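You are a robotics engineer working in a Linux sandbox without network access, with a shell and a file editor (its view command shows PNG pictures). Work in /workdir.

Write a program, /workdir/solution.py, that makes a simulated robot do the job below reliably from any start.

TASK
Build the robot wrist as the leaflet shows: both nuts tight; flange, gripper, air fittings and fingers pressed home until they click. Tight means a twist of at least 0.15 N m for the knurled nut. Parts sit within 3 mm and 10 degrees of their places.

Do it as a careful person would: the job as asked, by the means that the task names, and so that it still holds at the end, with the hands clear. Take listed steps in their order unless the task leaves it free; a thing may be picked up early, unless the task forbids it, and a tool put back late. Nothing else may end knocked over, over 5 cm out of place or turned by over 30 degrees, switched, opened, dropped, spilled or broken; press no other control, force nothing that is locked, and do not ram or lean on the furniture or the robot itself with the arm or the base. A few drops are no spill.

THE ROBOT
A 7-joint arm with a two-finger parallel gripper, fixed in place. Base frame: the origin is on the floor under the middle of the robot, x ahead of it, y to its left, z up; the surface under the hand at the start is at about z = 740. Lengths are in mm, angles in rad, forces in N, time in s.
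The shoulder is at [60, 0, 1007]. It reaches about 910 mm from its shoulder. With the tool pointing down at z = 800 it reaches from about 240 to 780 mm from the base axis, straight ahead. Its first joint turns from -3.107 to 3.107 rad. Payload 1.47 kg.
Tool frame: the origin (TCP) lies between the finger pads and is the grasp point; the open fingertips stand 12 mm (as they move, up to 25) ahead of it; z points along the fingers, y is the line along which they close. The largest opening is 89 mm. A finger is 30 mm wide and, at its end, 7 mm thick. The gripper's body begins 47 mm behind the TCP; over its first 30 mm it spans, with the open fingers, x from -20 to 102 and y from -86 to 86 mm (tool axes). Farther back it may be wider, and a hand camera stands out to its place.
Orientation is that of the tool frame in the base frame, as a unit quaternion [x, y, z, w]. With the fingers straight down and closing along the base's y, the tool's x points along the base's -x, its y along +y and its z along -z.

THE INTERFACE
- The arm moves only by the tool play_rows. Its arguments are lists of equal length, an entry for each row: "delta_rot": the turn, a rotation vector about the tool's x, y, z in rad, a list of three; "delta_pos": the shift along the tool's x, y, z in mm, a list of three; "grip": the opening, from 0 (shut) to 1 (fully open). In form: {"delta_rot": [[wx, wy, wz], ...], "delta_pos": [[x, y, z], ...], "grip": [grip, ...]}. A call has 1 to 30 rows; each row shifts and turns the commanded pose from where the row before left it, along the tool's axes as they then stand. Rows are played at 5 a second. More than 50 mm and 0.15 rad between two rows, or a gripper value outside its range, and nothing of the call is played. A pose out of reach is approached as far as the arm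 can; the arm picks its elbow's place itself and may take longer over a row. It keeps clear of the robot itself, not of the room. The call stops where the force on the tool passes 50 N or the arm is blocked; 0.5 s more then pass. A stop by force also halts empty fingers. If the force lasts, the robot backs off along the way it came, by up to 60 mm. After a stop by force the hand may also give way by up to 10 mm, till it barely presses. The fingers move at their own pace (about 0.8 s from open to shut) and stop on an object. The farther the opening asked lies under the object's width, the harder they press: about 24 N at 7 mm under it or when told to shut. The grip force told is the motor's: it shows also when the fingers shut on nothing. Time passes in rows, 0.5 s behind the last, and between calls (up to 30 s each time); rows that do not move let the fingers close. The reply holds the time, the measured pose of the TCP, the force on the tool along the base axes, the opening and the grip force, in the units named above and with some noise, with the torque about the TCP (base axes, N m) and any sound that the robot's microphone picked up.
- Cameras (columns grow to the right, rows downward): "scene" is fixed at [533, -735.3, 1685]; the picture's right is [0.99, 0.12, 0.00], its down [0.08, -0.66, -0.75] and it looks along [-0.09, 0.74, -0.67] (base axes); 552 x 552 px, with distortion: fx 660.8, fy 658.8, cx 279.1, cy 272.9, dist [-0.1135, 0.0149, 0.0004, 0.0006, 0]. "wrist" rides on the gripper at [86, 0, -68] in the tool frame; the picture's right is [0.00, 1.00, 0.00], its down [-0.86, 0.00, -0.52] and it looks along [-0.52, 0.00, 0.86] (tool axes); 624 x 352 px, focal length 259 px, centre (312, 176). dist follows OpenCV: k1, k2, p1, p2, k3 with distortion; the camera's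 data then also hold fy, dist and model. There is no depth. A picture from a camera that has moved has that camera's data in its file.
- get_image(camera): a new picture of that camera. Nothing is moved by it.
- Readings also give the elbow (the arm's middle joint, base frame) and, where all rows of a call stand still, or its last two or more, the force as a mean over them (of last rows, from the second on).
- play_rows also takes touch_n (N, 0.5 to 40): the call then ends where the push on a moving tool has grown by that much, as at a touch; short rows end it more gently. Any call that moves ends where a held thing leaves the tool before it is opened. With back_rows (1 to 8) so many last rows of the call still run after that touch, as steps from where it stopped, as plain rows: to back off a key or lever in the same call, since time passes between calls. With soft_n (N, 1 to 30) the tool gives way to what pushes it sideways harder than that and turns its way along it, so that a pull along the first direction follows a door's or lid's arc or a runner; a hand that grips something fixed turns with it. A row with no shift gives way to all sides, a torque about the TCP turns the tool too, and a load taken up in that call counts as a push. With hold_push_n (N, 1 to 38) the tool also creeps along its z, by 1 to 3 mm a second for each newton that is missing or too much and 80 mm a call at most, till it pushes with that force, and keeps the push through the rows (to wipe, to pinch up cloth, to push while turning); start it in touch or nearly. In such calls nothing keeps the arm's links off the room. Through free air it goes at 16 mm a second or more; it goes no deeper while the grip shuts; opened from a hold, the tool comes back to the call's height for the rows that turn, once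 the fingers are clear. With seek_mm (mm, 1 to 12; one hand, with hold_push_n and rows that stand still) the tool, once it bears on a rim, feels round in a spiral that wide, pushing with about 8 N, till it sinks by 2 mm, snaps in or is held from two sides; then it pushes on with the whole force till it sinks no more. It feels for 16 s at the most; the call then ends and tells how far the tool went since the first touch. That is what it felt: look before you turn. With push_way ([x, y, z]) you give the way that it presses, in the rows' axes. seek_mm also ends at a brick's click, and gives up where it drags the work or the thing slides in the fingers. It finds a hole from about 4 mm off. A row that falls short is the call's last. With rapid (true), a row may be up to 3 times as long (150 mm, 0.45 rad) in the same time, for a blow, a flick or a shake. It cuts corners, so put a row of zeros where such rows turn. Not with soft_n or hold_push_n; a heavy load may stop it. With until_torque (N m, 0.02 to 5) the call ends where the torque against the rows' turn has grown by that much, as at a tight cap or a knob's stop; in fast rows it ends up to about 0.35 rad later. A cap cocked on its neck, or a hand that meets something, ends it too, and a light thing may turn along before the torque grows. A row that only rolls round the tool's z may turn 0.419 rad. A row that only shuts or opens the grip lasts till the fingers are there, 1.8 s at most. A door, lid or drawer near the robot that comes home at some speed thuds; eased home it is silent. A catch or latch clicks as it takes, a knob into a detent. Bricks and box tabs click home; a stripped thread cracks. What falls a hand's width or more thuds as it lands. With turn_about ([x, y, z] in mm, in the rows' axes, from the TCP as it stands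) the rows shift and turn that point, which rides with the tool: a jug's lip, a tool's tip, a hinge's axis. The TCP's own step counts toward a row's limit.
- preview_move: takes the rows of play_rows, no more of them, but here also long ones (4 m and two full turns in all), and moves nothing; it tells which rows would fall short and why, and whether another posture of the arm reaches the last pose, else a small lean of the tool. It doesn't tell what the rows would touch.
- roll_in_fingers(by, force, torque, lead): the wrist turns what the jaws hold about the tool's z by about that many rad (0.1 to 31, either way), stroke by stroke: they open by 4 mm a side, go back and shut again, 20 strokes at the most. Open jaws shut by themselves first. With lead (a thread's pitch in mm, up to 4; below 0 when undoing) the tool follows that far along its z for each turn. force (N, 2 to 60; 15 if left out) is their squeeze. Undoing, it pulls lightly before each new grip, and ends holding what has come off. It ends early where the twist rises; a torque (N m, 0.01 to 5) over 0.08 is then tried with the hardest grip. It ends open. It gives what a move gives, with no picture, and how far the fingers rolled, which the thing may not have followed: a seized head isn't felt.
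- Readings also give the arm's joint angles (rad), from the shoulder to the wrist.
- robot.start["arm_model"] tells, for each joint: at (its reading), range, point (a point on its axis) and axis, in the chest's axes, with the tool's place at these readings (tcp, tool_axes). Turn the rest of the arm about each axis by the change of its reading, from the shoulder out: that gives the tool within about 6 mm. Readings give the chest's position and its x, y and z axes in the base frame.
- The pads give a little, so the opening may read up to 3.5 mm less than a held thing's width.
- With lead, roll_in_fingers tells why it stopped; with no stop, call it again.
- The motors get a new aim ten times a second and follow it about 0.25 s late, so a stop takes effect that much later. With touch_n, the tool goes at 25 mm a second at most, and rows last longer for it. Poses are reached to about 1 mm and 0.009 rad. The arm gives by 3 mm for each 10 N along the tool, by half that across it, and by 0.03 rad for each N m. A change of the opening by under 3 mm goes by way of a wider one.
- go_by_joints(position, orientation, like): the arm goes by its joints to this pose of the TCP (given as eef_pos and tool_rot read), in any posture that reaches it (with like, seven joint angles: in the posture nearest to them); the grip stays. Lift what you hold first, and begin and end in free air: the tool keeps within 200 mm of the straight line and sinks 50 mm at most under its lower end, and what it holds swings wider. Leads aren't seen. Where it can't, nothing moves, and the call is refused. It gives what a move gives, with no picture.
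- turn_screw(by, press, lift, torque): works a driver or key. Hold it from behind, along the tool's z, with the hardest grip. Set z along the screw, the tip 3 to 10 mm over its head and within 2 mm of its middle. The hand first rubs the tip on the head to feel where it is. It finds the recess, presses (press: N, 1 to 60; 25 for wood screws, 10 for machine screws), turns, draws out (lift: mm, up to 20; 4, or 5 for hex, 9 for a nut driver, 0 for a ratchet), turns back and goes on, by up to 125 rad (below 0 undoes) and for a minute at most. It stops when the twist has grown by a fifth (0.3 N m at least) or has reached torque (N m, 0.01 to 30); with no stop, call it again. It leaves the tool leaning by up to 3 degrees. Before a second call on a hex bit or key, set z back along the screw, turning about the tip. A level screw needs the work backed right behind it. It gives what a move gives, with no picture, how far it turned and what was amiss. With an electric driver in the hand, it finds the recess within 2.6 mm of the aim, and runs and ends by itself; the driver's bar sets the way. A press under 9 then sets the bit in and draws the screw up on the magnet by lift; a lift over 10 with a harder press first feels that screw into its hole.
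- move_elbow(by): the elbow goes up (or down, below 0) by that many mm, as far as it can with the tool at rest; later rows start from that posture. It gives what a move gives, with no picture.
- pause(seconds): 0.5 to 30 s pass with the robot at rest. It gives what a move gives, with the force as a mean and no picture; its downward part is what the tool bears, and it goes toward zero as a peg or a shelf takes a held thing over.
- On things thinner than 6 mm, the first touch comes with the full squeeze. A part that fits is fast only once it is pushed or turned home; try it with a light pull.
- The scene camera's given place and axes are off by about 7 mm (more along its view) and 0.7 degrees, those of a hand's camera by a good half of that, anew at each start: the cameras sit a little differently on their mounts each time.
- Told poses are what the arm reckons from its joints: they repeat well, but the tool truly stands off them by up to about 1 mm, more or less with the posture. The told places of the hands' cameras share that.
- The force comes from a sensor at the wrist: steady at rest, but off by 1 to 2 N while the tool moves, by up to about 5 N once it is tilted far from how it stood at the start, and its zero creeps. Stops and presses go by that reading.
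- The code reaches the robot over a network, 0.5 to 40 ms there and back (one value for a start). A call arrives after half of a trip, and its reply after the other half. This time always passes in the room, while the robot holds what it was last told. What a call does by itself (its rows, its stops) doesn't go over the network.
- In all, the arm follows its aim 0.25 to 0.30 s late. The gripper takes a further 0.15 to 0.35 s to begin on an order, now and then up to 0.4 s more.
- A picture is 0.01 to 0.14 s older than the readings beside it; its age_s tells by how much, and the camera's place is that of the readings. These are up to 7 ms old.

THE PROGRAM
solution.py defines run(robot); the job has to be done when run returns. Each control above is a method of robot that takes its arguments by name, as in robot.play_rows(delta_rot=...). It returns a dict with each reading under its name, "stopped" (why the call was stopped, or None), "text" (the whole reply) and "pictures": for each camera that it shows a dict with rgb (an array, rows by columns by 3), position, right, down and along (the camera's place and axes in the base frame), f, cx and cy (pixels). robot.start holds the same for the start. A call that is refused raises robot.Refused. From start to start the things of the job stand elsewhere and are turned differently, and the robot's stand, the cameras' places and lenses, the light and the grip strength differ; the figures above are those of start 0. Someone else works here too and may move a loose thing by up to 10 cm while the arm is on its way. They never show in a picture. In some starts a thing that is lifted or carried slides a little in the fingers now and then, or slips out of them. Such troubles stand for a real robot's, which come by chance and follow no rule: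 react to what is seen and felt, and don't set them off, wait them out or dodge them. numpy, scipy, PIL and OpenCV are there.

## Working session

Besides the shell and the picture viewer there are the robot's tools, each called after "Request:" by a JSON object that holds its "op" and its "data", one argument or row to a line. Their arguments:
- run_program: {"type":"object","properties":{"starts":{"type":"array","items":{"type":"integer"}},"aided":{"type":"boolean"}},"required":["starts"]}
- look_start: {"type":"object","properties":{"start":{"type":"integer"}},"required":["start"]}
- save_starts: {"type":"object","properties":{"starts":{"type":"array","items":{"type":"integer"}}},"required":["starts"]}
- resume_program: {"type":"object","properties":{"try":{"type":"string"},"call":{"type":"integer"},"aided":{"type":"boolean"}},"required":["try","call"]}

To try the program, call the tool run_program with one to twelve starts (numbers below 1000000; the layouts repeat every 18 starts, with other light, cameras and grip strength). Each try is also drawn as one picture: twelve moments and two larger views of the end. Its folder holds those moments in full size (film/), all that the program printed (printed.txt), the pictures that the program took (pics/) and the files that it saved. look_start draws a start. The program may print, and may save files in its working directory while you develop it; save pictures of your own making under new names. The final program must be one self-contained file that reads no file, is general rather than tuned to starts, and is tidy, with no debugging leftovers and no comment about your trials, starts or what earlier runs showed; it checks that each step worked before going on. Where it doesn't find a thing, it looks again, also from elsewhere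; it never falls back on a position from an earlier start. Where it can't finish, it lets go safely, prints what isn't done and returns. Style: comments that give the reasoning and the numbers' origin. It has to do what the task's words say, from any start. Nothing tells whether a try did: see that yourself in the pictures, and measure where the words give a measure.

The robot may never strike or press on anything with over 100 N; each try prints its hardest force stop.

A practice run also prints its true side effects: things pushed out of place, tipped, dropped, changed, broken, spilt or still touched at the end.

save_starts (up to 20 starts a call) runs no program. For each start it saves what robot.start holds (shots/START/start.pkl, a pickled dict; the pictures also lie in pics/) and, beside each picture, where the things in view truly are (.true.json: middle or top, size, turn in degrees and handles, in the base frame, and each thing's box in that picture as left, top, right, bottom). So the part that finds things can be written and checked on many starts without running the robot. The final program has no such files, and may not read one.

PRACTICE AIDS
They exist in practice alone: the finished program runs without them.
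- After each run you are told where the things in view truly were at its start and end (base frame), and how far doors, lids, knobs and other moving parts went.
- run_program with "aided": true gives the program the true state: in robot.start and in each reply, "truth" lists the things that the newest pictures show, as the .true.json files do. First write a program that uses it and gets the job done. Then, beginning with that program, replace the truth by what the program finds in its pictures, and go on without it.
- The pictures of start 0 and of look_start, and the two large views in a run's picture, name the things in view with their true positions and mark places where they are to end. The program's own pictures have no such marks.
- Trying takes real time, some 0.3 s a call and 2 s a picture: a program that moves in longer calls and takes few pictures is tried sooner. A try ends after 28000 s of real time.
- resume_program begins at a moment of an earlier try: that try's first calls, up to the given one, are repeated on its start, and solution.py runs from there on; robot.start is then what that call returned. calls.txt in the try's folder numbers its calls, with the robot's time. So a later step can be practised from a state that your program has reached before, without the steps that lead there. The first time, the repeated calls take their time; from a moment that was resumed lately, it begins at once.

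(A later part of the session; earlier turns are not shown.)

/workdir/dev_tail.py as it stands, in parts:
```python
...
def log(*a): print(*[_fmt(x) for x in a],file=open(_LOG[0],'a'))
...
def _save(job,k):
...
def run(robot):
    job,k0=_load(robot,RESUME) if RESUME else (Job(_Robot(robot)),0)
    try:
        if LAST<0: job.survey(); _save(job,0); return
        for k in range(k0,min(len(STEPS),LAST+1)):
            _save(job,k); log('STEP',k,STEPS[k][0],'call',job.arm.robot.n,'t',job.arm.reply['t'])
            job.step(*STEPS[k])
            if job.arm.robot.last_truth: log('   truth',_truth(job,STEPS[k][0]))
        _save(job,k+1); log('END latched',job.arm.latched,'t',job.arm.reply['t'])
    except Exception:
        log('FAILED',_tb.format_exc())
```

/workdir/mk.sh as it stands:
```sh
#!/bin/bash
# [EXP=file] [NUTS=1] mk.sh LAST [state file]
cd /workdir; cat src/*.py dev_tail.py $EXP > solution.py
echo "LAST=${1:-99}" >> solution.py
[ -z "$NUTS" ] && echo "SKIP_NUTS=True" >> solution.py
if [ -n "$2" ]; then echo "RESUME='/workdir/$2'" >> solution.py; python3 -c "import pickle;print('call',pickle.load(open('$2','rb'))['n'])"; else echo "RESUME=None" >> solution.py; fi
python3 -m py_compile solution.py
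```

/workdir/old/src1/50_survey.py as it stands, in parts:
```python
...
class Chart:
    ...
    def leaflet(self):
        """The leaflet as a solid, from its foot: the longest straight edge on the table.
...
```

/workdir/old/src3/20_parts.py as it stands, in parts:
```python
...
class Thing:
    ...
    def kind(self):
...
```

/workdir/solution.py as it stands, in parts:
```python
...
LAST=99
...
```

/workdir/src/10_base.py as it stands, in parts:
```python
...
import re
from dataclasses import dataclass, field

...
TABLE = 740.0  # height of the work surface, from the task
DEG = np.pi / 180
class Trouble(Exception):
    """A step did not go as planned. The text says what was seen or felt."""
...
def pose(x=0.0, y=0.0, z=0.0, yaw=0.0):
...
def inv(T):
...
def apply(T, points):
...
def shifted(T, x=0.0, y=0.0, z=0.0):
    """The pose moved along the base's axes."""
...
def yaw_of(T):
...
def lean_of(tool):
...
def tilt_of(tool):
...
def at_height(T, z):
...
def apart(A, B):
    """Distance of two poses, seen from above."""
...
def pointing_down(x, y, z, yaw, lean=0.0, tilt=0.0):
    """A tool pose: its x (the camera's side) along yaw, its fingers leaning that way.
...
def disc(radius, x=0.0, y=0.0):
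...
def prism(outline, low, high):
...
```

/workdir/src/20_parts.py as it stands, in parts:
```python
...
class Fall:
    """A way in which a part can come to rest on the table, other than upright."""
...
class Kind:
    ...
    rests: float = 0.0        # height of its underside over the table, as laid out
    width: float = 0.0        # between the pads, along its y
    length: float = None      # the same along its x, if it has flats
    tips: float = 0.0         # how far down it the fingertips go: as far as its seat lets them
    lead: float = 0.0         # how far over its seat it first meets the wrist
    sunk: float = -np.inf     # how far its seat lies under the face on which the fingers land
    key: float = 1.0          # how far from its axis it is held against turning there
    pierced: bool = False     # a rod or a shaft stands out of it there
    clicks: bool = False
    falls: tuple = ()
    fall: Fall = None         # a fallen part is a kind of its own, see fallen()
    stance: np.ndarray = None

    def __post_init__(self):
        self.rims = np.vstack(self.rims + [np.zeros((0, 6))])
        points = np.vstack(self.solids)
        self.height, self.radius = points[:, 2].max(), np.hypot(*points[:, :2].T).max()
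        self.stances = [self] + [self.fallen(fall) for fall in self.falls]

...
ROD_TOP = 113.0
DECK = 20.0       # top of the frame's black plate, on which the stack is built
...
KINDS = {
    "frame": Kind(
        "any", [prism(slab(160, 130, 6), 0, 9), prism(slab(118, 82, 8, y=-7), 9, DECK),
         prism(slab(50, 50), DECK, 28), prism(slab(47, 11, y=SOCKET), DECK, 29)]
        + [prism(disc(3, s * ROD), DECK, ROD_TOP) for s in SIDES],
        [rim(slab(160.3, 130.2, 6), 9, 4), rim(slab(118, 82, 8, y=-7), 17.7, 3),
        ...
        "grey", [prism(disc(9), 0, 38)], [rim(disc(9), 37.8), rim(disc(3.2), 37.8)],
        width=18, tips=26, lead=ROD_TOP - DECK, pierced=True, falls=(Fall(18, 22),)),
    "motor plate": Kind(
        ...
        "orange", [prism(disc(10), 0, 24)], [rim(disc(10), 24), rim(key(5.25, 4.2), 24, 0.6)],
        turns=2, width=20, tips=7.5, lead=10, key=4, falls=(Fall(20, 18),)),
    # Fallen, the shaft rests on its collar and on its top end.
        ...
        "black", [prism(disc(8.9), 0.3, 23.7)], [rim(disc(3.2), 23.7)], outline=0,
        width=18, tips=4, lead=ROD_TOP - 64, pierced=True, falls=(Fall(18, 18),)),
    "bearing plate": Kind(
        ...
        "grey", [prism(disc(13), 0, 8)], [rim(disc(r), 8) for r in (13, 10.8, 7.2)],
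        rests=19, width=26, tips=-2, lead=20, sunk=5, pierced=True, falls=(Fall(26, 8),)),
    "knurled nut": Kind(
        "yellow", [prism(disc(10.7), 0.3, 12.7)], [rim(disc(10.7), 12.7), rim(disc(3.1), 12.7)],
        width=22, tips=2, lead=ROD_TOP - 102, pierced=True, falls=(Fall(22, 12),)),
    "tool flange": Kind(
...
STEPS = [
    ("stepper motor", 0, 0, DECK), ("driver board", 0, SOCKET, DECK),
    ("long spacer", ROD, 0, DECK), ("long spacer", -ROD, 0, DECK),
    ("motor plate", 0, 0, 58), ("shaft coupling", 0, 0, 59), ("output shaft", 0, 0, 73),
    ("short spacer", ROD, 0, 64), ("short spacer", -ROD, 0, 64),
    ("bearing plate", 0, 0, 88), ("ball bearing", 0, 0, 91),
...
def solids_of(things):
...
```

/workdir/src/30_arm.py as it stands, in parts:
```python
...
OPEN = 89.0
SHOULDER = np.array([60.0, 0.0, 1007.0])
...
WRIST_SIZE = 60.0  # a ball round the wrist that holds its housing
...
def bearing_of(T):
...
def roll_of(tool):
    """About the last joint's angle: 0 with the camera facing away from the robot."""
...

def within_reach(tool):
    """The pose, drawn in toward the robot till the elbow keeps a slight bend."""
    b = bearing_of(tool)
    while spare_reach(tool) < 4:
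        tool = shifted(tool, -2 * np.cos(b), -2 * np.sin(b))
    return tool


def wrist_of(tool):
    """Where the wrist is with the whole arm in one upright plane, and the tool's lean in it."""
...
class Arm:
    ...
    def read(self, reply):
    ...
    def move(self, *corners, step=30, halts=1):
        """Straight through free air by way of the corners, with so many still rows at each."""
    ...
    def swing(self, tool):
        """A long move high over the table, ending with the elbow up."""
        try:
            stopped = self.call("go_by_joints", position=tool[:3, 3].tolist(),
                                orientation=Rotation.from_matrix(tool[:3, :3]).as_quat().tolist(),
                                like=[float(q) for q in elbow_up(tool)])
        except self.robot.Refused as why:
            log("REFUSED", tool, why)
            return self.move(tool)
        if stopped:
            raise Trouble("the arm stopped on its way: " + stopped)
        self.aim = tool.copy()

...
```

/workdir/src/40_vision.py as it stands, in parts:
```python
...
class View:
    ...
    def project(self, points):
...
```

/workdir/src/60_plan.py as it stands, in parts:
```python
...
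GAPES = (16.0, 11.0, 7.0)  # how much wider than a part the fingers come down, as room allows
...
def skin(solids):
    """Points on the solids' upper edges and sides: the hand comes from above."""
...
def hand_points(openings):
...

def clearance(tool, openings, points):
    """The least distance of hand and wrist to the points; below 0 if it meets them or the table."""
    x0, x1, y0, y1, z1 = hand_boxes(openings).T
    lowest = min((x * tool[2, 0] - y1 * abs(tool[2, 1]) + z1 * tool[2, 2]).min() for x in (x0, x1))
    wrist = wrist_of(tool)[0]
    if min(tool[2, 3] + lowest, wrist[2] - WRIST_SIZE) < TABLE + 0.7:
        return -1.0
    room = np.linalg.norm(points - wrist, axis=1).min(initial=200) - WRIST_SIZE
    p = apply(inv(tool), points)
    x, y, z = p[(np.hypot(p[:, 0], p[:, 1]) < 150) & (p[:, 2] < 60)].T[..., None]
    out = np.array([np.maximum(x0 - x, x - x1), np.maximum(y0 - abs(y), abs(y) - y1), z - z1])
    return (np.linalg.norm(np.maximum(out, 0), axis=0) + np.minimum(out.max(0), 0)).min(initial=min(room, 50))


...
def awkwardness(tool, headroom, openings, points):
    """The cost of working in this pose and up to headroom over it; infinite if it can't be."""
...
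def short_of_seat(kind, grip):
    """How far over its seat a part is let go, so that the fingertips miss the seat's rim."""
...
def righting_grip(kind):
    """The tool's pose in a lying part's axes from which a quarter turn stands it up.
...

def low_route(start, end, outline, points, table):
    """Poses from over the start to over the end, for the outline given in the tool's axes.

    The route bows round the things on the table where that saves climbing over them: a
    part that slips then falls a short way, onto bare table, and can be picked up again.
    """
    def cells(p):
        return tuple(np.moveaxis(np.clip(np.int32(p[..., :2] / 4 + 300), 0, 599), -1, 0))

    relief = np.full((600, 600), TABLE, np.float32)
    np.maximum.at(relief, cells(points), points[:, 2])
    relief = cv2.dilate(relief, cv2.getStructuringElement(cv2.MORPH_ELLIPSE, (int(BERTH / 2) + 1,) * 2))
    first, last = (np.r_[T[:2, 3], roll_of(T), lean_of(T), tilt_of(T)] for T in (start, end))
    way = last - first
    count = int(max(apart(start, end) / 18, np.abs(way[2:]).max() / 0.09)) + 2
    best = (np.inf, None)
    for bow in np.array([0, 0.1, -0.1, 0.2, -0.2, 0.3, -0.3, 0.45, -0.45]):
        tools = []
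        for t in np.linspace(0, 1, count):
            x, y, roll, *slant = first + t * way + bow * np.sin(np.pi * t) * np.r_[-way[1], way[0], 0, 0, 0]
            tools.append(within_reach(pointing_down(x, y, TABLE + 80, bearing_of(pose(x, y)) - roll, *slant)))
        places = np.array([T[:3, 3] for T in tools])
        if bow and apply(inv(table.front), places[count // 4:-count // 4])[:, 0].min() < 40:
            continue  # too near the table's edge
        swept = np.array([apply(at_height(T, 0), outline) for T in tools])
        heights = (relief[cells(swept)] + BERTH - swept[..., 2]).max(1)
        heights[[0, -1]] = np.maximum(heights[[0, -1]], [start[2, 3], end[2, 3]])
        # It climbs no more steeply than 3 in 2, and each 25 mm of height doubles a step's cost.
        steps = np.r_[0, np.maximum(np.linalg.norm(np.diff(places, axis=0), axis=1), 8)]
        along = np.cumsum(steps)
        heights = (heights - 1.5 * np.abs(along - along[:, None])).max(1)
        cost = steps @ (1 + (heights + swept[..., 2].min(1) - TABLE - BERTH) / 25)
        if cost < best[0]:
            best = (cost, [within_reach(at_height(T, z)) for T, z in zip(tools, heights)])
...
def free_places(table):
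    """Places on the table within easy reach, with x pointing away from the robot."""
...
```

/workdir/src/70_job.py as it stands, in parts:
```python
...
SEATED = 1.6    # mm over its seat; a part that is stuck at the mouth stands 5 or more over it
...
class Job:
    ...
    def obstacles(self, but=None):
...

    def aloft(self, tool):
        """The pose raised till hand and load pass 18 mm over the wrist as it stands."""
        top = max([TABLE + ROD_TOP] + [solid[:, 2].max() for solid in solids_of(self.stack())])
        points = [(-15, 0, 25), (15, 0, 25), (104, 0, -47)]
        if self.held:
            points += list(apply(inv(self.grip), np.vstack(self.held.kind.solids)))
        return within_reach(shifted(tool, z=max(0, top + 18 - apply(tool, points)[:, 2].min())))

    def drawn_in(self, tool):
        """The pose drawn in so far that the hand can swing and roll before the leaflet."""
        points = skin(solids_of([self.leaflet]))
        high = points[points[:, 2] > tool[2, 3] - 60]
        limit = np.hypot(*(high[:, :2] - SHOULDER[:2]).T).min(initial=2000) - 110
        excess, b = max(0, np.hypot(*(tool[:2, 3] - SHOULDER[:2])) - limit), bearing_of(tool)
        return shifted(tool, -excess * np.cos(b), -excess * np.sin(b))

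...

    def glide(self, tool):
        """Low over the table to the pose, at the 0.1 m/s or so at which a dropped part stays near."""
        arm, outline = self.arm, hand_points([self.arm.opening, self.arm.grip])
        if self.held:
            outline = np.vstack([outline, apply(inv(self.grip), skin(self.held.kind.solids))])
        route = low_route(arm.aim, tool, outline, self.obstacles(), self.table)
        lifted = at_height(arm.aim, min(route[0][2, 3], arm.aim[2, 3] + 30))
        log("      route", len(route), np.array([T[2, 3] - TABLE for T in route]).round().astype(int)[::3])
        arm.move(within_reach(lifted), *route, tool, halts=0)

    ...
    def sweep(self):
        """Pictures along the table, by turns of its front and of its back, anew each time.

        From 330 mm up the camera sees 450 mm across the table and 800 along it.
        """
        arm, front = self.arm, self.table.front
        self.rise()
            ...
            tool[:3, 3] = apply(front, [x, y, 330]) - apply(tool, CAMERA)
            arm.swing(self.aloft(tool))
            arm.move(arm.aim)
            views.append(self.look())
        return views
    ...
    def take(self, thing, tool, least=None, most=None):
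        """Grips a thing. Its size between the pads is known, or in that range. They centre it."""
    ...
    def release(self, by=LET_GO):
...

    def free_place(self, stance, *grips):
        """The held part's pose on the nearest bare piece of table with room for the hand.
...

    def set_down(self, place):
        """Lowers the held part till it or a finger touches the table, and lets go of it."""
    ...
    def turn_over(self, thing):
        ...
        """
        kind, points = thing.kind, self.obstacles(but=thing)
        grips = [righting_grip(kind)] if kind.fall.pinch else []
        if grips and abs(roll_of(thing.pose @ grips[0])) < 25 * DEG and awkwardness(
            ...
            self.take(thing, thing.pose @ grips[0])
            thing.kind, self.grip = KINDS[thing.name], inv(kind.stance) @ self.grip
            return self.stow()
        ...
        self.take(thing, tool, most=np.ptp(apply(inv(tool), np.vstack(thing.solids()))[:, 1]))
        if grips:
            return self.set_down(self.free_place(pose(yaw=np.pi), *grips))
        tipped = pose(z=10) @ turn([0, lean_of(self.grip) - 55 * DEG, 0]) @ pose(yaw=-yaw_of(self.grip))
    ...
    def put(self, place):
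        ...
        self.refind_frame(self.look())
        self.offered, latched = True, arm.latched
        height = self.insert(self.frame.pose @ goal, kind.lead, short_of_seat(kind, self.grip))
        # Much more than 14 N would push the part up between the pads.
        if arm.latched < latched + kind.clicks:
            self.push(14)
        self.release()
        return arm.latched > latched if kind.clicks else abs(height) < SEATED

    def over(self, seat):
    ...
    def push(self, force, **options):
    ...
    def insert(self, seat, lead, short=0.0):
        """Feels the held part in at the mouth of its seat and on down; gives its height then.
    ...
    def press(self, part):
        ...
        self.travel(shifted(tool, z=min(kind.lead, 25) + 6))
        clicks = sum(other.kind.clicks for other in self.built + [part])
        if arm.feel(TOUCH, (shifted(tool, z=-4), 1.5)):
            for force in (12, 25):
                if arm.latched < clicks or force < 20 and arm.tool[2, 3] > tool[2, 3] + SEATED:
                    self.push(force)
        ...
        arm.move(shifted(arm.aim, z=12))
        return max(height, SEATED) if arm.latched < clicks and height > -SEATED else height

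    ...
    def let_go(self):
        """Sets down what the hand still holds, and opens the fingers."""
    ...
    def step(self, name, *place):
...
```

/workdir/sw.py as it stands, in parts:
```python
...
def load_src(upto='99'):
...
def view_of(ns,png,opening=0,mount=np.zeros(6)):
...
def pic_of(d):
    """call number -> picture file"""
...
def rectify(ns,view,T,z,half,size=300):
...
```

View /workdir/tmp/a.png

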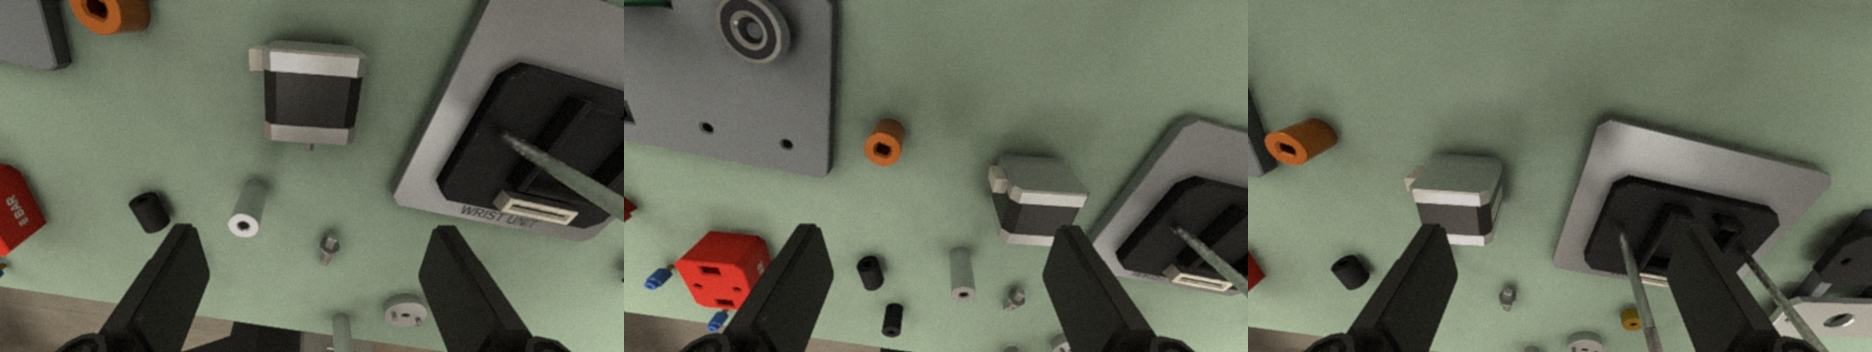

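```bash
cd /workdir && python3 - <<'E'
import pickle,glob,cv2,numpy as np,sw,types
ns=sw.load_src()
ims=[]
for f in sorted(glob.glob('runs/023_start26/exam*.pkl')):
    d=pickle.load(open(f,'rb'))
    if d['name']!='driver board': continue
    print(f,d['name'],d['truth'])
    row=[]
    for v in d['views'][:3]:
        w=ns['View'].__new__(ns['View']); vars(w).update(v)
        row.append(sw.rectify(ns,w,d['spot'],2,45,300))
    ims.append(np.hstack(row))
cv2.imwrite('tmp/a.png',(255*(np.vstack(ims)/255.)**.7).astype(np.uint8))
E
grep -A25 "RIGHT driver board 339" runs/023_start26/log.txt | cut -c1-150 | grep -v large; ls runs/023_start26; python3 -c "
import json;d=json.load(open('shots/26/pics/000_scene.true.json'));print([t for t in d['things'] if t['name']=='driver board'])"
```

```text
runs/023_start26/exam0295.pkl driver board [{'name': 'driver board', 'centre': [246.0, 608.0, 744.0], 'size': [36.0, 8.0, 42.0], 'yaw': -24.0, 'tilt': 90, 'foot_top_z': [740.0, 748.0]}]
runs/023_start26/exam0347.pkl driver board [{'name': 'driver board', 'centre': [204.0, 633.0, 744.0], 'size': [36.0, 8.0, 42.0], 'yaw': -13.0, 'tilt': 90, 'foot_top_z': [740.0, 748.0]}]
RIGHT driver board 339 564.00
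      route 6 [46 40]
      route 8 [46 40 43]
   examined driver board stance 2 <205.44 633.03 740.00 | -0.0 -0.0 -103.3> moved 0.85 ['5225/0.27', '9825/0.44', '11062/0.52']
      true driver board [ 0.36 -1.4   4.  ] yaw -13.00 tilt 90
   grip: lean 60.00 -0.00 roll 0.38 gape 7.00 room 1.61
      route 13 [54 57 56 55 57]
   ground [ 0.08 -0.05 -0.78] [ 0.2 -0.1  0.5]
   gripped 36.10 27.70 [ 0.34  0.15 -0.09] <-0.05 0.11 -0.12 | 0.0 -0.0 -0.1>
      route 25 [46 51 55 59 73 76 75 63 69]
   touch [ 1.05 -0.18  6.12] [1.8 0.7 0.9]
   push 8 {'seek_mm': 2.5} [ 0.91 -1.56  4.96] {'stopped': 'stopped in row 5: it sank and bears again, or is held from two sides; ', 'the tool went si
      now [-1.27  0.6   0.18]
   seen <1.34 -0.51 0.00 | 0.0 0.0 0.7> 0.74
UP driver board 639.20
RIGHT long spacer 361 639.20
      route 6 [56 51]
      route 8 [56 33 53]
   examined long spacer stance 1 <503.70 192.75 740.00 | 0.0 0.0 24.5> moved 1.90 ['4368/0.36', '6227/0.58']
      true long spacer [-2.35  1.35  9.  ] yaw -68.00 tilt 90
   grip: lean 0.00 -0.00 roll -1.06 gape 16.00 room 31.78
      route 5 [66 63]
   ground [-0.2   0.25 -1.85] [0.2 0.1 0. ]
   gripped 17.50 27.90 [ 0.39  0.13 -0.19] <0.00 -0.49 1.05 | -0.1 -0.0 -0.3>
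TROUBLE long spacer there is no room to set it down <503.50 193.20 765.70 | 175.7 38.7 0.0> 660.80
      route 2 [46]
calls.txt
chart1.png
chart2.png
chart3.png
chart4.png
chart5.png
chart6.png
chart7.png
chart8.png
exam0255.pkl
exam0267.pkl
exam0283.pkl
exam0295.pkl
exam0347.pkl
exam0369.pkl
exam0419.pkl
exam0469.pkl
film
film.png
log.txt
pics
printed.txt
shown.png
solution.py
state01.pkl
state02.pkl
state03.pkl
state04.pkl
state05.pkl
[{'name': 'driver board', 'centre': [471.0, 550.0, 765.0], 'size': [36.0, 8.0, 42.0], 'yaw': -57.0, 'tilt': 2, 'foot_top_z': [744.0, 786.0], 'box': [181, 216, 200, 224]}]
```

View /workdir/tmp/a.png

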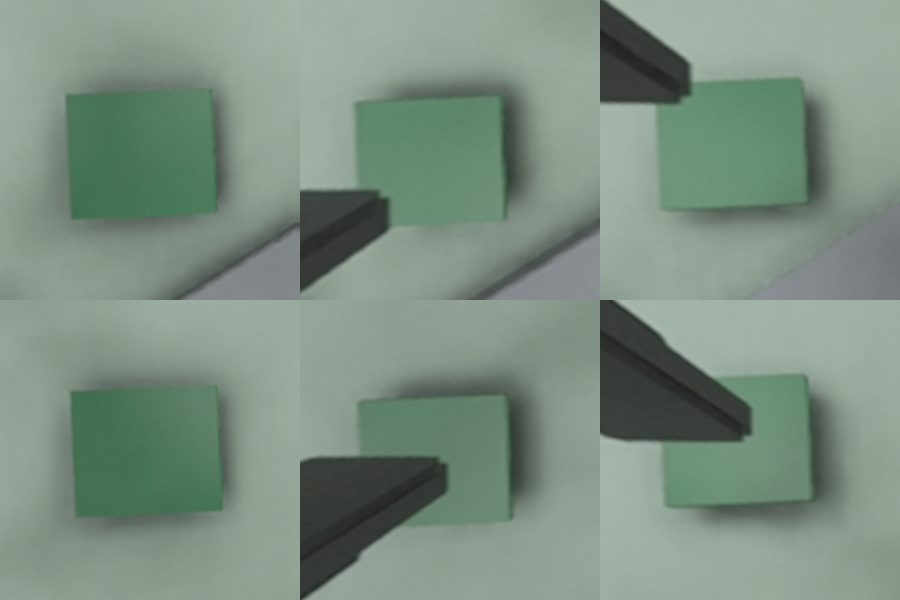

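```bash
cd /workdir && grep -n "get_image" runs/023_start26/calls.txt | tail -22 | cut -c1-80 | tr '\n' ';'; python3 - <<'E'
import pickle,glob,cv2,numpy as np,sw,types,json
ns=sw.load_src()
d='runs/023_start26'
P=sw.pic_of(d)
st=pickle.load(open(d+'/state04.pkl','rb'))['job']
L=[t for t in st['loose'][1] if t[2]=='driver board'][0]
T1=L[3]; print(T1)
ims=[]
def face(w,T,side):
    g=(np.arange(250)+.5)/250*60-30
    X,Z=np.meshgrid(g,21-g)
    Pw=ns['apply'](T,np.dstack([X,np.full_like(X,side*.8),Z]))
    return ns['sample'](w.rgb[:,:,::-1].copy(),w.project(Pw))
for n,f in P.items():
    if n<356: continue
    if 'wrist' not in f: continue
    w=sw.view_of(ns,f,mount=st['mount'][1])
    uv=w.project(ns['apply'](T1,[0,0,21]))
    if 20<uv[0]<600 and 20<uv[1]<330:
        im=face(w,T1,1); cv2.putText(im,str(n),(2,12),0,.5,(0,255,255)); ims.append(im)
ims=ims[:14]; ims+=[ims[0]*0]*(-len(ims)%7)
cv2.imwrite('tmp/a.png',(255*(np.vstack([np.hstack(ims[i:i+7]) for i in range(0,len(ims),7)])/255.)**.7).astype(np.uint8))
E
```

```text
398:398 688.6 s get_image;401:401 691.3 s get_image;404:404 693.8 s get_image;407:407 696.6 s get_image;410:410 698.7 s get_image;414:414 722.0 s get_image;416:416 724.2 s get_image;418:418 726.9 s get_image;430:430 749.5 s get_image;433:433 751.9 s get_image;436:436 754.9 s get_image;439:439 758.6 s get_image;442:442 761.2 s get_image;445:445 763.9 s get_image;448:448 766.4 s get_image;451:451 768.8 s get_image;454:454 771.3 s get_image;457:457 774.2 s get_image;460:460 777.2 s get_image;464:464 800.6 s get_image;466:466 802.9 s get_image;468:468 805.5 s get_image;[[-1.09555181e-01 -9.93980715e-01  0.00000000e+00  3.68983680e+02]
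 [ 9.93980715e-01 -1.09555181e-01  0.00000000e+00  5.94021421e+02]
 [ 0.00000000e+00  0.00000000e+00  1.00000000e+00  7.44000000e+02]
 [ 0.00000000e+00  0.00000000e+00  0.00000000e+00  1.00000000e+00]]
```

View /workdir/tmp/a.png

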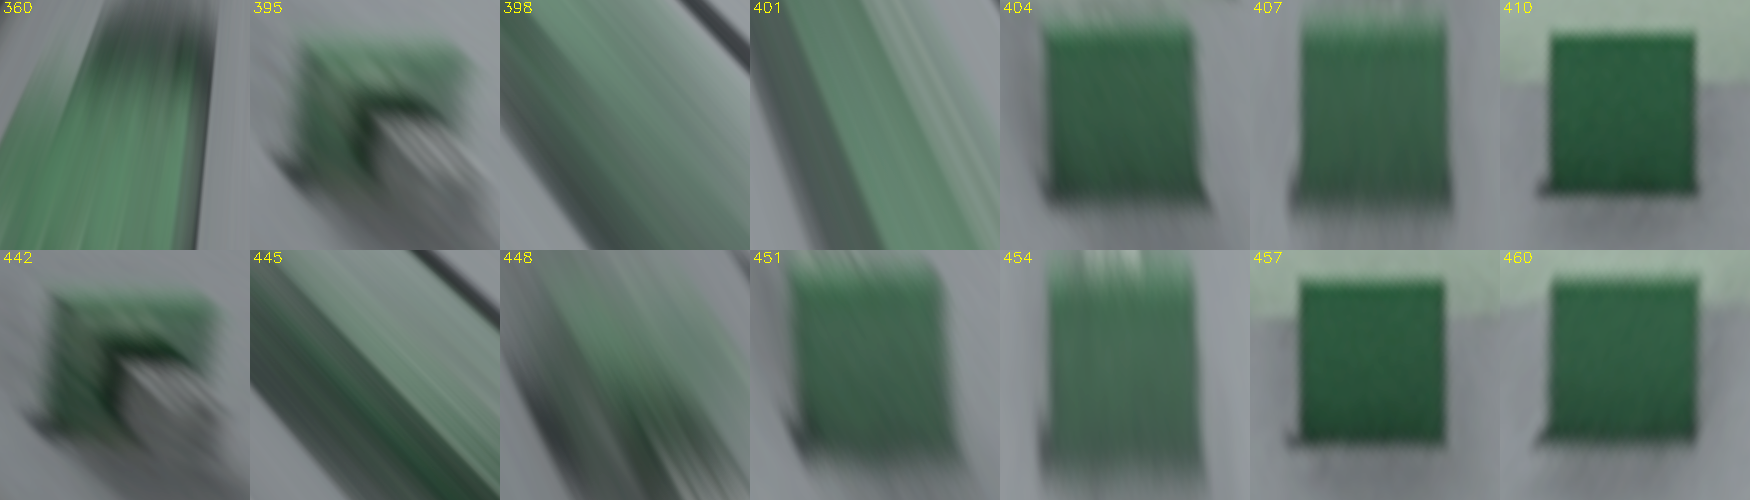

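```bash
cd /workdir && python3 - <<'E'
import pickle,glob,cv2,numpy as np,sw,types,json
ns=sw.load_src()
C=[]
for d in sorted(glob.glob('runs/02[0-2]_start*')):
    try:
        P=sw.pic_of(d); fs=sorted(glob.glob(d+'/state*.pkl')); S=pickle.load(open(d+'/state01.pkl' if len(fs)>1 else fs[0],'rb')); st=S['job']
    except Exception as e: continue
    if st['holder'][0]!='T': continue
    H=st['holder'][3] if len(st['holder'])>2 else st['holder'][1][1]
    T1=H@ns['pose'](0,28,4)
    for n,f in P.items():
        if 'wrist' not in f or n>S['n']+3: continue
        w=sw.view_of(ns,f,mount=st['mount'][1])
        uv=w.project(ns['apply'](T1,[0,0,21])); e=ns['apply'](ns['inv'](T1),w.camera[:3,3])-[0,0,21]
        if 30<uv[0]<590 and 30<uv[1]<230 and e[1]<0:
            g=(np.arange(250)+.5)/250*60-30; X,Z=np.meshgrid(g,21-g)
            im=ns['sample'](w.rgb[:,:,::-1].copy(),w.project(ns['apply'](T1,np.dstack([X,np.full_like(X,-.8),Z]))))
            cv2.putText(im,d[5:]+' %d'%n,(2,12),0,.5,(0,255,255))
            C.append((-e[1]/np.linalg.norm(e)**2,im))
C.sort(key=lambda c:-c[0]); ims=[c[1] for c in C[:12]]
cv2.imwrite('tmp/a.png',(255*(np.vstack([np.hstack(ims[i:i+6]) for i in range(0,12,6)])/255.)**.7).astype(np.uint8))
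E
```

```text
(no output)
```

View /workdir/tmp/a.png

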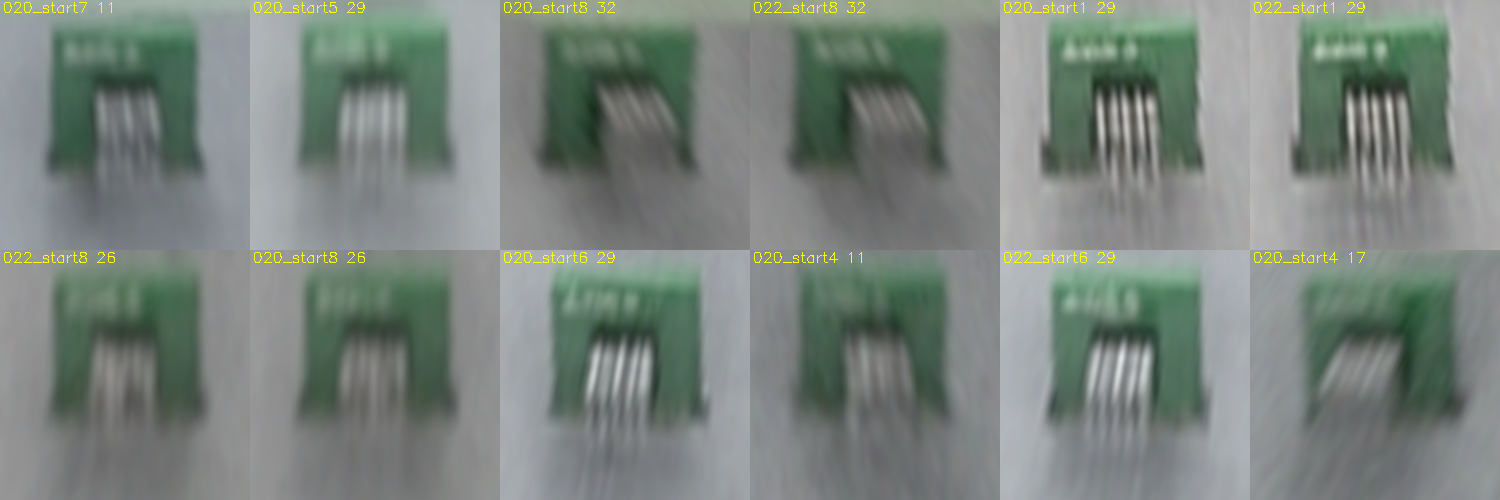

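```bash
cd /workdir && mkdir -p old/src4 && cp src/*.py old/src4/ && python3 - <<'E'
import re
def sub(f,a,b,n=1):
    s=open(f).read(); assert s.count(a)>=1,(f,a); open(f,'w').write(s.replace(a,b) if n==0 else s.replace(a,b,n))
sub('src/10_base.py','from dataclasses import dataclass, field','from dataclasses import dataclass')
# parts
sub('src/20_parts.py',"    clicks: bool = False\n","    clicks: bool = False\n    reversible: bool = False  # its two ends are alike\n")
sub('src/20_parts.py',"lead=ROD_TOP - DECK, pierced=True, falls=(Fall(18, 22),)),","lead=ROD_TOP - DECK, pierced=True, reversible=True,\n        falls=(Fall(18, 22),)),")
sub('src/20_parts.py',"lead=10, key=4, falls=(Fall(20, 18),)),","lead=10, key=4, reversible=True, falls=(Fall(20, 18),)),")
sub('src/20_parts.py',"lead=ROD_TOP - 64, pierced=True, falls=(Fall(18, 18),)),","lead=ROD_TOP - 64, pierced=True, reversible=True,\n        falls=(Fall(18, 18),)),")
sub('src/20_parts.py',"sunk=5, pierced=True, falls=(Fall(26, 8),)),","sunk=5, pierced=True, reversible=True,\n        falls=(Fall(26, 8),)),")
sub('src/20_parts.py',"lead=ROD_TOP - 102, pierced=True, falls=(Fall(22, 12),)),","lead=ROD_TOP - 102, pierced=True, reversible=True,\n        falls=(Fall(22, 12),)),")
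# arm
sub('src/30_arm.py','''def within_reach(tool):''','''def course_of(tool):
    """The pose as numbers between which the hand can go without passing its last joint's stop."""
    return np.r_[tool[:3, 3], roll_of(tool), lean_of(tool), tilt_of(tool)]


def on_course(x, y, z, roll, lean, tilt):
    return within_reach(pointing_down(x, y, z, bearing_of(pose(x, y)) - roll, lean, tilt))


def within_reach(tool):''')
sub('src/30_arm.py','''            log("REFUSED", tool, why)
            return self.move(tool)
''','''            log("REFUSED", tool, why)
            way = np.linspace(course_of(self.aim), course_of(tool), 5)[1:-1]
            return self.move(*(on_course(*point) for point in way), tool, halts=0)
''')
# plan
sub('src/60_plan.py','''    first, last = (np.r_[T[:2, 3], roll_of(T), lean_of(T), tilt_of(T)] for T in (start, end))
    way = last - first
    count = int(max(apart(start, end) / 18, np.abs(way[2:]).max() / 0.09)) + 2
    best = (np.inf, None)
    for bow in np.array([0, 0.1, -0.1, 0.2, -0.2, 0.3, -0.3, 0.45, -0.45]):
        tools = []
        for t in np.linspace(0, 1, count):
            x, y, roll, *slant = first + t * way + bow * np.sin(np.pi * t) * np.r_[-way[1], way[0], 0, 0, 0]
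            tools.append(within_reach(pointing_down(x, y, TABLE + 80, bearing_of(pose(x, y)) - roll, *slant)))
''','''    first, last = (course_of(at_height(T, TABLE + 80)) for T in (start, end))
    way = last - first
    count = int(max(apart(start, end) / 18, np.abs(way[3:]).max() / 0.09)) + 2
    aside = np.r_[-way[1], way[0], 0, 0, 0, 0]
    ball = np.vstack([prism(disc(WRIST_SIZE * np.sin(a))[::4], *[-WRIST_SIZE * np.cos(a)] * 2)[:8]
                      for a in (0.3, 0.9, 1.5)])
    best = (np.inf, None)
    for bow in (0, 0.1, -0.1, 0.2, -0.2, 0.3, -0.3, 0.45, -0.45):
        tools = [on_course(*first + t * way + bow * np.sin(np.pi * t) * aside)
                 for t in np.linspace(0, 1, count)]
''')
sub('src/60_plan.py','''        swept = np.array([apply(at_height(T, 0), outline) for T in tools])
''','''        swept = np.array([np.vstack([apply(T, outline), wrist_of(T)[0] + ball]) - [0, 0, T[2, 3]]
                          for T in tools])
''')
sub('src/60_plan.py','''def low_route(''','''def righting_cost(kind, T, points):
    """The cost of raising a part that lies in that pose. Its top end must point to the robot."""
    tool = shifted(T @ righting_grip(kind), z=3)
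    return awkwardness(tool, 30, [kind.width + GAPES[0]], points) if abs(roll_of(tool)) < 28 * DEG else np.inf


def low_route(''')
sub('src/60_plan.py','''def clearance(''','''def hand_outline(openings):
    """Points on the hand and on the round housing behind it."""
    return np.vstack([hand_points(openings)] + [prism(disc(45)[::4], z, z - 45) for z in (-90, -180)])


def clearance(''')
# job
f='src/70_job.py'
sub(f,'''    def aloft(self, tool):
        """The pose raised till hand and load pass 18 mm over the wrist as it stands."""''','''    def aloft(self, tool, margin=18):
        """The pose raised till hand and load pass so far over the wrist as it stands."""''')
sub(f,"top + 18 - apply","top + margin - apply")
s=open(f).read()
a=s.index('    def drawn_in('); b=s.index('    def glide(')
s=s[:a]+'''    def cruising(self, tool):
        """A pose near that one from which the arm may swing: high, nearly upright and drawn in.

        A swing can sink by 50 mm, and the hand needs 110 mm to roll before the leaflet.
        """
        lean = np.clip(lean_of(tool), -20 * DEG, 20 * DEG)
        tool = self.aloft(pointing_down(*tool[:3, 3], yaw_of(tool), lean), 65)
        points = skin(solids_of([self.leaflet]))
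        high = points[points[:, 2] > tool[2, 3] - 110]
        limit = np.hypot(*(high[:, :2] - SHOULDER[:2]).T).min(initial=2000) - 110
        excess, b = max(0, np.hypot(*(tool[:2, 3] - SHOULDER[:2])) - limit), bearing_of(tool)
        return shifted(tool, -excess * np.cos(b), -excess * np.sin(b))

    def rise(self):
        aim, up = self.arm.aim, self.aloft(self.arm.aim)
        self.arm.move(within_reach(shifted(aim, z=min(50, up[2, 3] - aim[2, 3]))), up, self.cruising(up))

    def travel(self, tool):
        """Up, over and down to the pose."""
        over = self.aloft(tool)
        self.rise()
        self.arm.swing(self.cruising(over))
        self.arm.move(over, within_reach(shifted(tool, z=min(40, over[2, 3] - tool[2, 3]))), tool)

'''+s[b:]
open(f,'w').write(s)
sub(f,"outline = self.arm, hand_points([self.arm.opening, self.arm.grip])","outline = self.arm, hand_outline([self.arm.opening, self.arm.grip])")
sub(f,'''            arm.swing(self.aloft(tool))
            arm.move(arm.aim)
''','''            tool = self.aloft(tool)
            arm.swing(tool if views else self.cruising(tool))
            arm.move(tool)
''')
s=open(f).read()
a=s.index('    def free_place('); b=s.index('    def set_down(')
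s=s[:a]+'''    def free_place(self, stance, to_right=False):
        """The held part's pose on the nearest bare piece of table with room for the hand.

        The stance is the part's pose in axes whose x leads about away from the robot. If
        the part is to be raised from there, there must be ample room for that too.
        """
        points, opening = self.obstacles(), min(OPEN, self.arm.opening + GAPES[0])
        best = (np.inf, None)
        for place in sorted(free_places(self.table), key=lambda T: apart(T, self.arm.aim)):
            bare = np.hypot(*(points[:, :2] - place[:2, 3]).T).min() - self.held.kind.radius
            for yaw in (0, 18, -18):
                T = place @ pose(yaw=yaw * DEG) @ stance
                cost = apart(T, self.arm.aim) / 10 + max(0, 45 - bare) + abs(yaw) / 4
                if cost < best[0] and bare > 8:
                    cost += awkwardness(shifted(T @ self.grip, z=4), 20, [opening], points)
                    cost += 4 * righting_cost(self.held.kind, T, points) if to_right else 0
                    best = min(best, (cost, T), key=lambda pair: pair[0])
        if best[1] is None:
            raise Trouble("there is no room to set it down")
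        return best[1]

'''+s[b:]
a=s.index('        kind, points = thing.kind, self.obstacles(but=thing)\n        grips ='); b=s.index('            thing.kind, self.grip = KINDS[thing.name], inv(kind.stance)')
s=s[:a]+'''        kind, lies = thing.kind, thing.kind.fall.pinch is not None
        if lies and KINDS[thing.name].reversible and abs(roll_of(thing.pose)) < np.pi / 2:
            thing.pose = thing.pose @ pose(yaw=np.pi)
        if lies and righting_cost(kind, thing.pose, self.obstacles(but=thing)) < 14:
            self.take(thing, thing.pose @ righting_grip(kind))
'''+s[b:]
open(f,'w').write(s)
sub(f,'''        if grips:
            return self.set_down(self.free_place(pose(yaw=np.pi), *grips))''','''        if lies:
            return self.set_down(self.free_place(pose(yaw=np.pi), to_right=True))''')
sub(f,'''        self.offered, latched = True, arm.latched
        height = self.insert(self.frame.pose @ goal, kind.lead, short_of_seat(kind, self.grip))
        # Much more than 14 N would push the part up between the pads.
        if arm.latched < latched + kind.clicks:
            self.push(14)
        self.release()
        return arm.latched > latched if kind.clicks else abs(height) < SEATED
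''','''        self.offered = True
        height = self.insert(self.frame.pose @ goal, kind.lead, short_of_seat(kind, self.grip))
        # Much more than 14 N would push the part up between the pads.
        if self.unlatched(kind):
            self.push(14)
        self.release()
        return not self.unlatched(kind) if kind.clicks else abs(height) < SEATED

    def unlatched(self, kind):
        """Whether a click is still missing, of this next part or of one before it."""
        return self.arm.latched < kind.clicks + sum(part.kind.clicks for part in self.built)
''')
sub(f,'''        clicks = sum(other.kind.clicks for other in self.built + [part])
''','')
sub(f,"if arm.latched < clicks or force < 20","if self.unlatched(kind) or force < 20")
sub(f,"if arm.latched < clicks and height > -SEATED","if self.unlatched(kind) and height > -SEATED")
s=open(f).read().rstrip()+'''

    def withdraw(self):
        """Leaves the empty hand high over the table's front, clear of everything."""
        self.let_go()
        self.rise()
        if self.frame:
            inward = pose(yaw=bearing_of(self.arm.aim))[:2, 0] * -80
            self.arm.move(shifted(self.arm.aim, *inward))


def run(robot):
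    job, steps = Job(robot), list(STEPS)
    try:
        while steps:
            job.step(*steps[0])
            steps.pop(0)
    except (Trouble, robot.Refused) as why:
        print(f"Stopped: {why}. Not done: {', '.join(step[0] for step in steps)}.")
    try:
        job.withdraw()
    except (Trouble, robot.Refused) as why:
        print(f"The hand could not be taken clear: {why}.")
    if not steps:
        print("The wrist is built.")
'''
open(f,'w').write(s)
E
python3 - <<'E'
import re
s=open('/workdir/dev_tail.py').read()
s=s.replace("_save(job,k+1); log('END latched',job.arm.latched,'t',job.arm.reply['t'])","_save(job,k+1); log('END latched',job.arm.latched,'t',job.arm.reply['t'])\n        if LAST>=len(STEPS): job.withdraw()")
open('/workdir/dev_tail.py','w').write(s)
E
NUTS=1 ./mk.sh 99 && cat tplan.py | head -40 && time python3 tplan.py runs/020_start[1-4]/state00.pkl 2>&1 | tail -30
```

```text
# offline: is there a grip and a route for every step, in each surveyed layout?
import glob,sys,time,types
exec('\n'.join(open(f).read() for f in sorted(glob.glob('/workdir/src/*.py')))+open('dev_tail.py').read())
_LOG[0]='tmp/tp.log'
class R: Refused=Exception; start=None
print(tilt_of(pointing_down(0,0,0,1,.3,.1)),lean_of(pointing_down(0,0,0,1,.3,.1)))
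for f in sys.argv[1:]:
    job,k=_load(R,f); out=[]; t0=time.time()
    for name,x,y,z in STEPS:
        th=next(t for t in job.loose if t.name==name); kind=th.kind; pts=job.obstacles(but=th); seat=job.frame.pose@pose(x,y,z)
        g=best_grip(th,seat,pts); job.loose.remove(th); nm=name.split()[0][:2]+name.split()[1][0]
        if g is None:
            g=best_grip(th,None,pts)
            out.append(name+' NONE' if g is None else 'FETCH %s l%.0f roll %.0f r%.0f'%(nm,lean_of(g)/DEG,roll_of(th.pose@g)/DEG,clearance(th.pose@g,(kind.span(g),kind.span(g)+GAPES[-1]),pts)))
        else:
            c,tool=best_landing(kind,g,seat,pts); w=kind.span(g)
            r0,r1=clearance(th.pose@g,(w,w+GAPES[-1]),pts),clearance(shifted(tool,z=short_of_seat(kind,g)),(w,w+LET_GO),pts)
            if abs(lean_of(g))+abs(tilt_of(g))>.01 or r0<6 or abs(w-kind.width)>1: out.append('%s l%.0f t%.0f w%.0f r%.0f/%.1f'%(nm,lean_of(g)/DEG,tilt_of(g)/DEG,w,r0,r1))
        job.built.append(Thing(name,pose(x,y,z-(THREAD if 'nut' in name else 0))))
    print(f,'%.0fs'%(time.time()-t0),' | '.join(out))
0.1 0.3
runs/020_start1/state00.pkl 2s bep l0 t-0 w52 r2/16.4 | bab l0 t-0 w26 r5/8.1 | grb l0 t-0 w56 r25/8.1
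runs/020_start2/state00.pkl 2s bep l0 t-0 w52 r2/16.4 | bab l0 t-0 w26 r5/8.2 | knn l16 t-0 w22 r16/8.1
runs/020_start3/state00.pkl 2s los l16 t-0 w18 r50/5.2 | shc l0 t-0 w20 r5/3.4 | bep l28 t-0 w52 r3/16.7 | bab l0 t-0 w26 r5/8.1 | knn l16 t-0 w22 r45/8.1 | grf l16 t-0 w12 r5/3.1
runs/020_start4/state00.pkl 2s los l4 t-0 w18 r31/6.1 | ous l8 t-0 w10 r50/7.0 | bep l0 t-0 w52 r2/16.4 | bab l0 t-0 w26 r5/8.1 | grf l20 t-0 w18 r50/10.7
real	0m8.243s
user	0m8.329s
sys	0m0.066s
```

```bash
cd /workdir && python3 - <<'E'
import pickle
for n in (20,22,23,25,28,29,30,31,32,33,34,35):
    s=pickle.load(open(f'shots/{n}/start.pkl','rb')); print(n,s['eef_pos'],int(s['eef_pos'][0]*10)%3)
E
cat > tmp/e_some.py <<'E'
_run0=run
def run(robot):
    global SKIP_NUTS
    SKIP_NUTS=int(robot.start['eef_pos'][0]*10)%3!=0
    _run0(robot)
E
EXP=tmp/e_some.py NUTS=1 ./mk.sh 99
```

```text
20 [364.3, 143.3, 1078.7] 1
22 [473.5, 246.8, 1108.2] 1
23 [391.8, 3.0, 1053.5] 0
25 [72.2, 439.5, 1044.9] 2
28 [383.8, 371.8, 1062.8] 1
29 [281.0, 345.4, 1093.8] 2
30 [405.0, 275.0, 1091.4] 0
31 [434.5, -159.9, 1099.3] 1
32 [431.0, -247.5, 1116.9] 2
33 [390.7, 30.0, 1138.6] 1
34 [347.7, 360.6, 1133.8] 0
35 [413.5, -40.1, 1053.2] 1
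```

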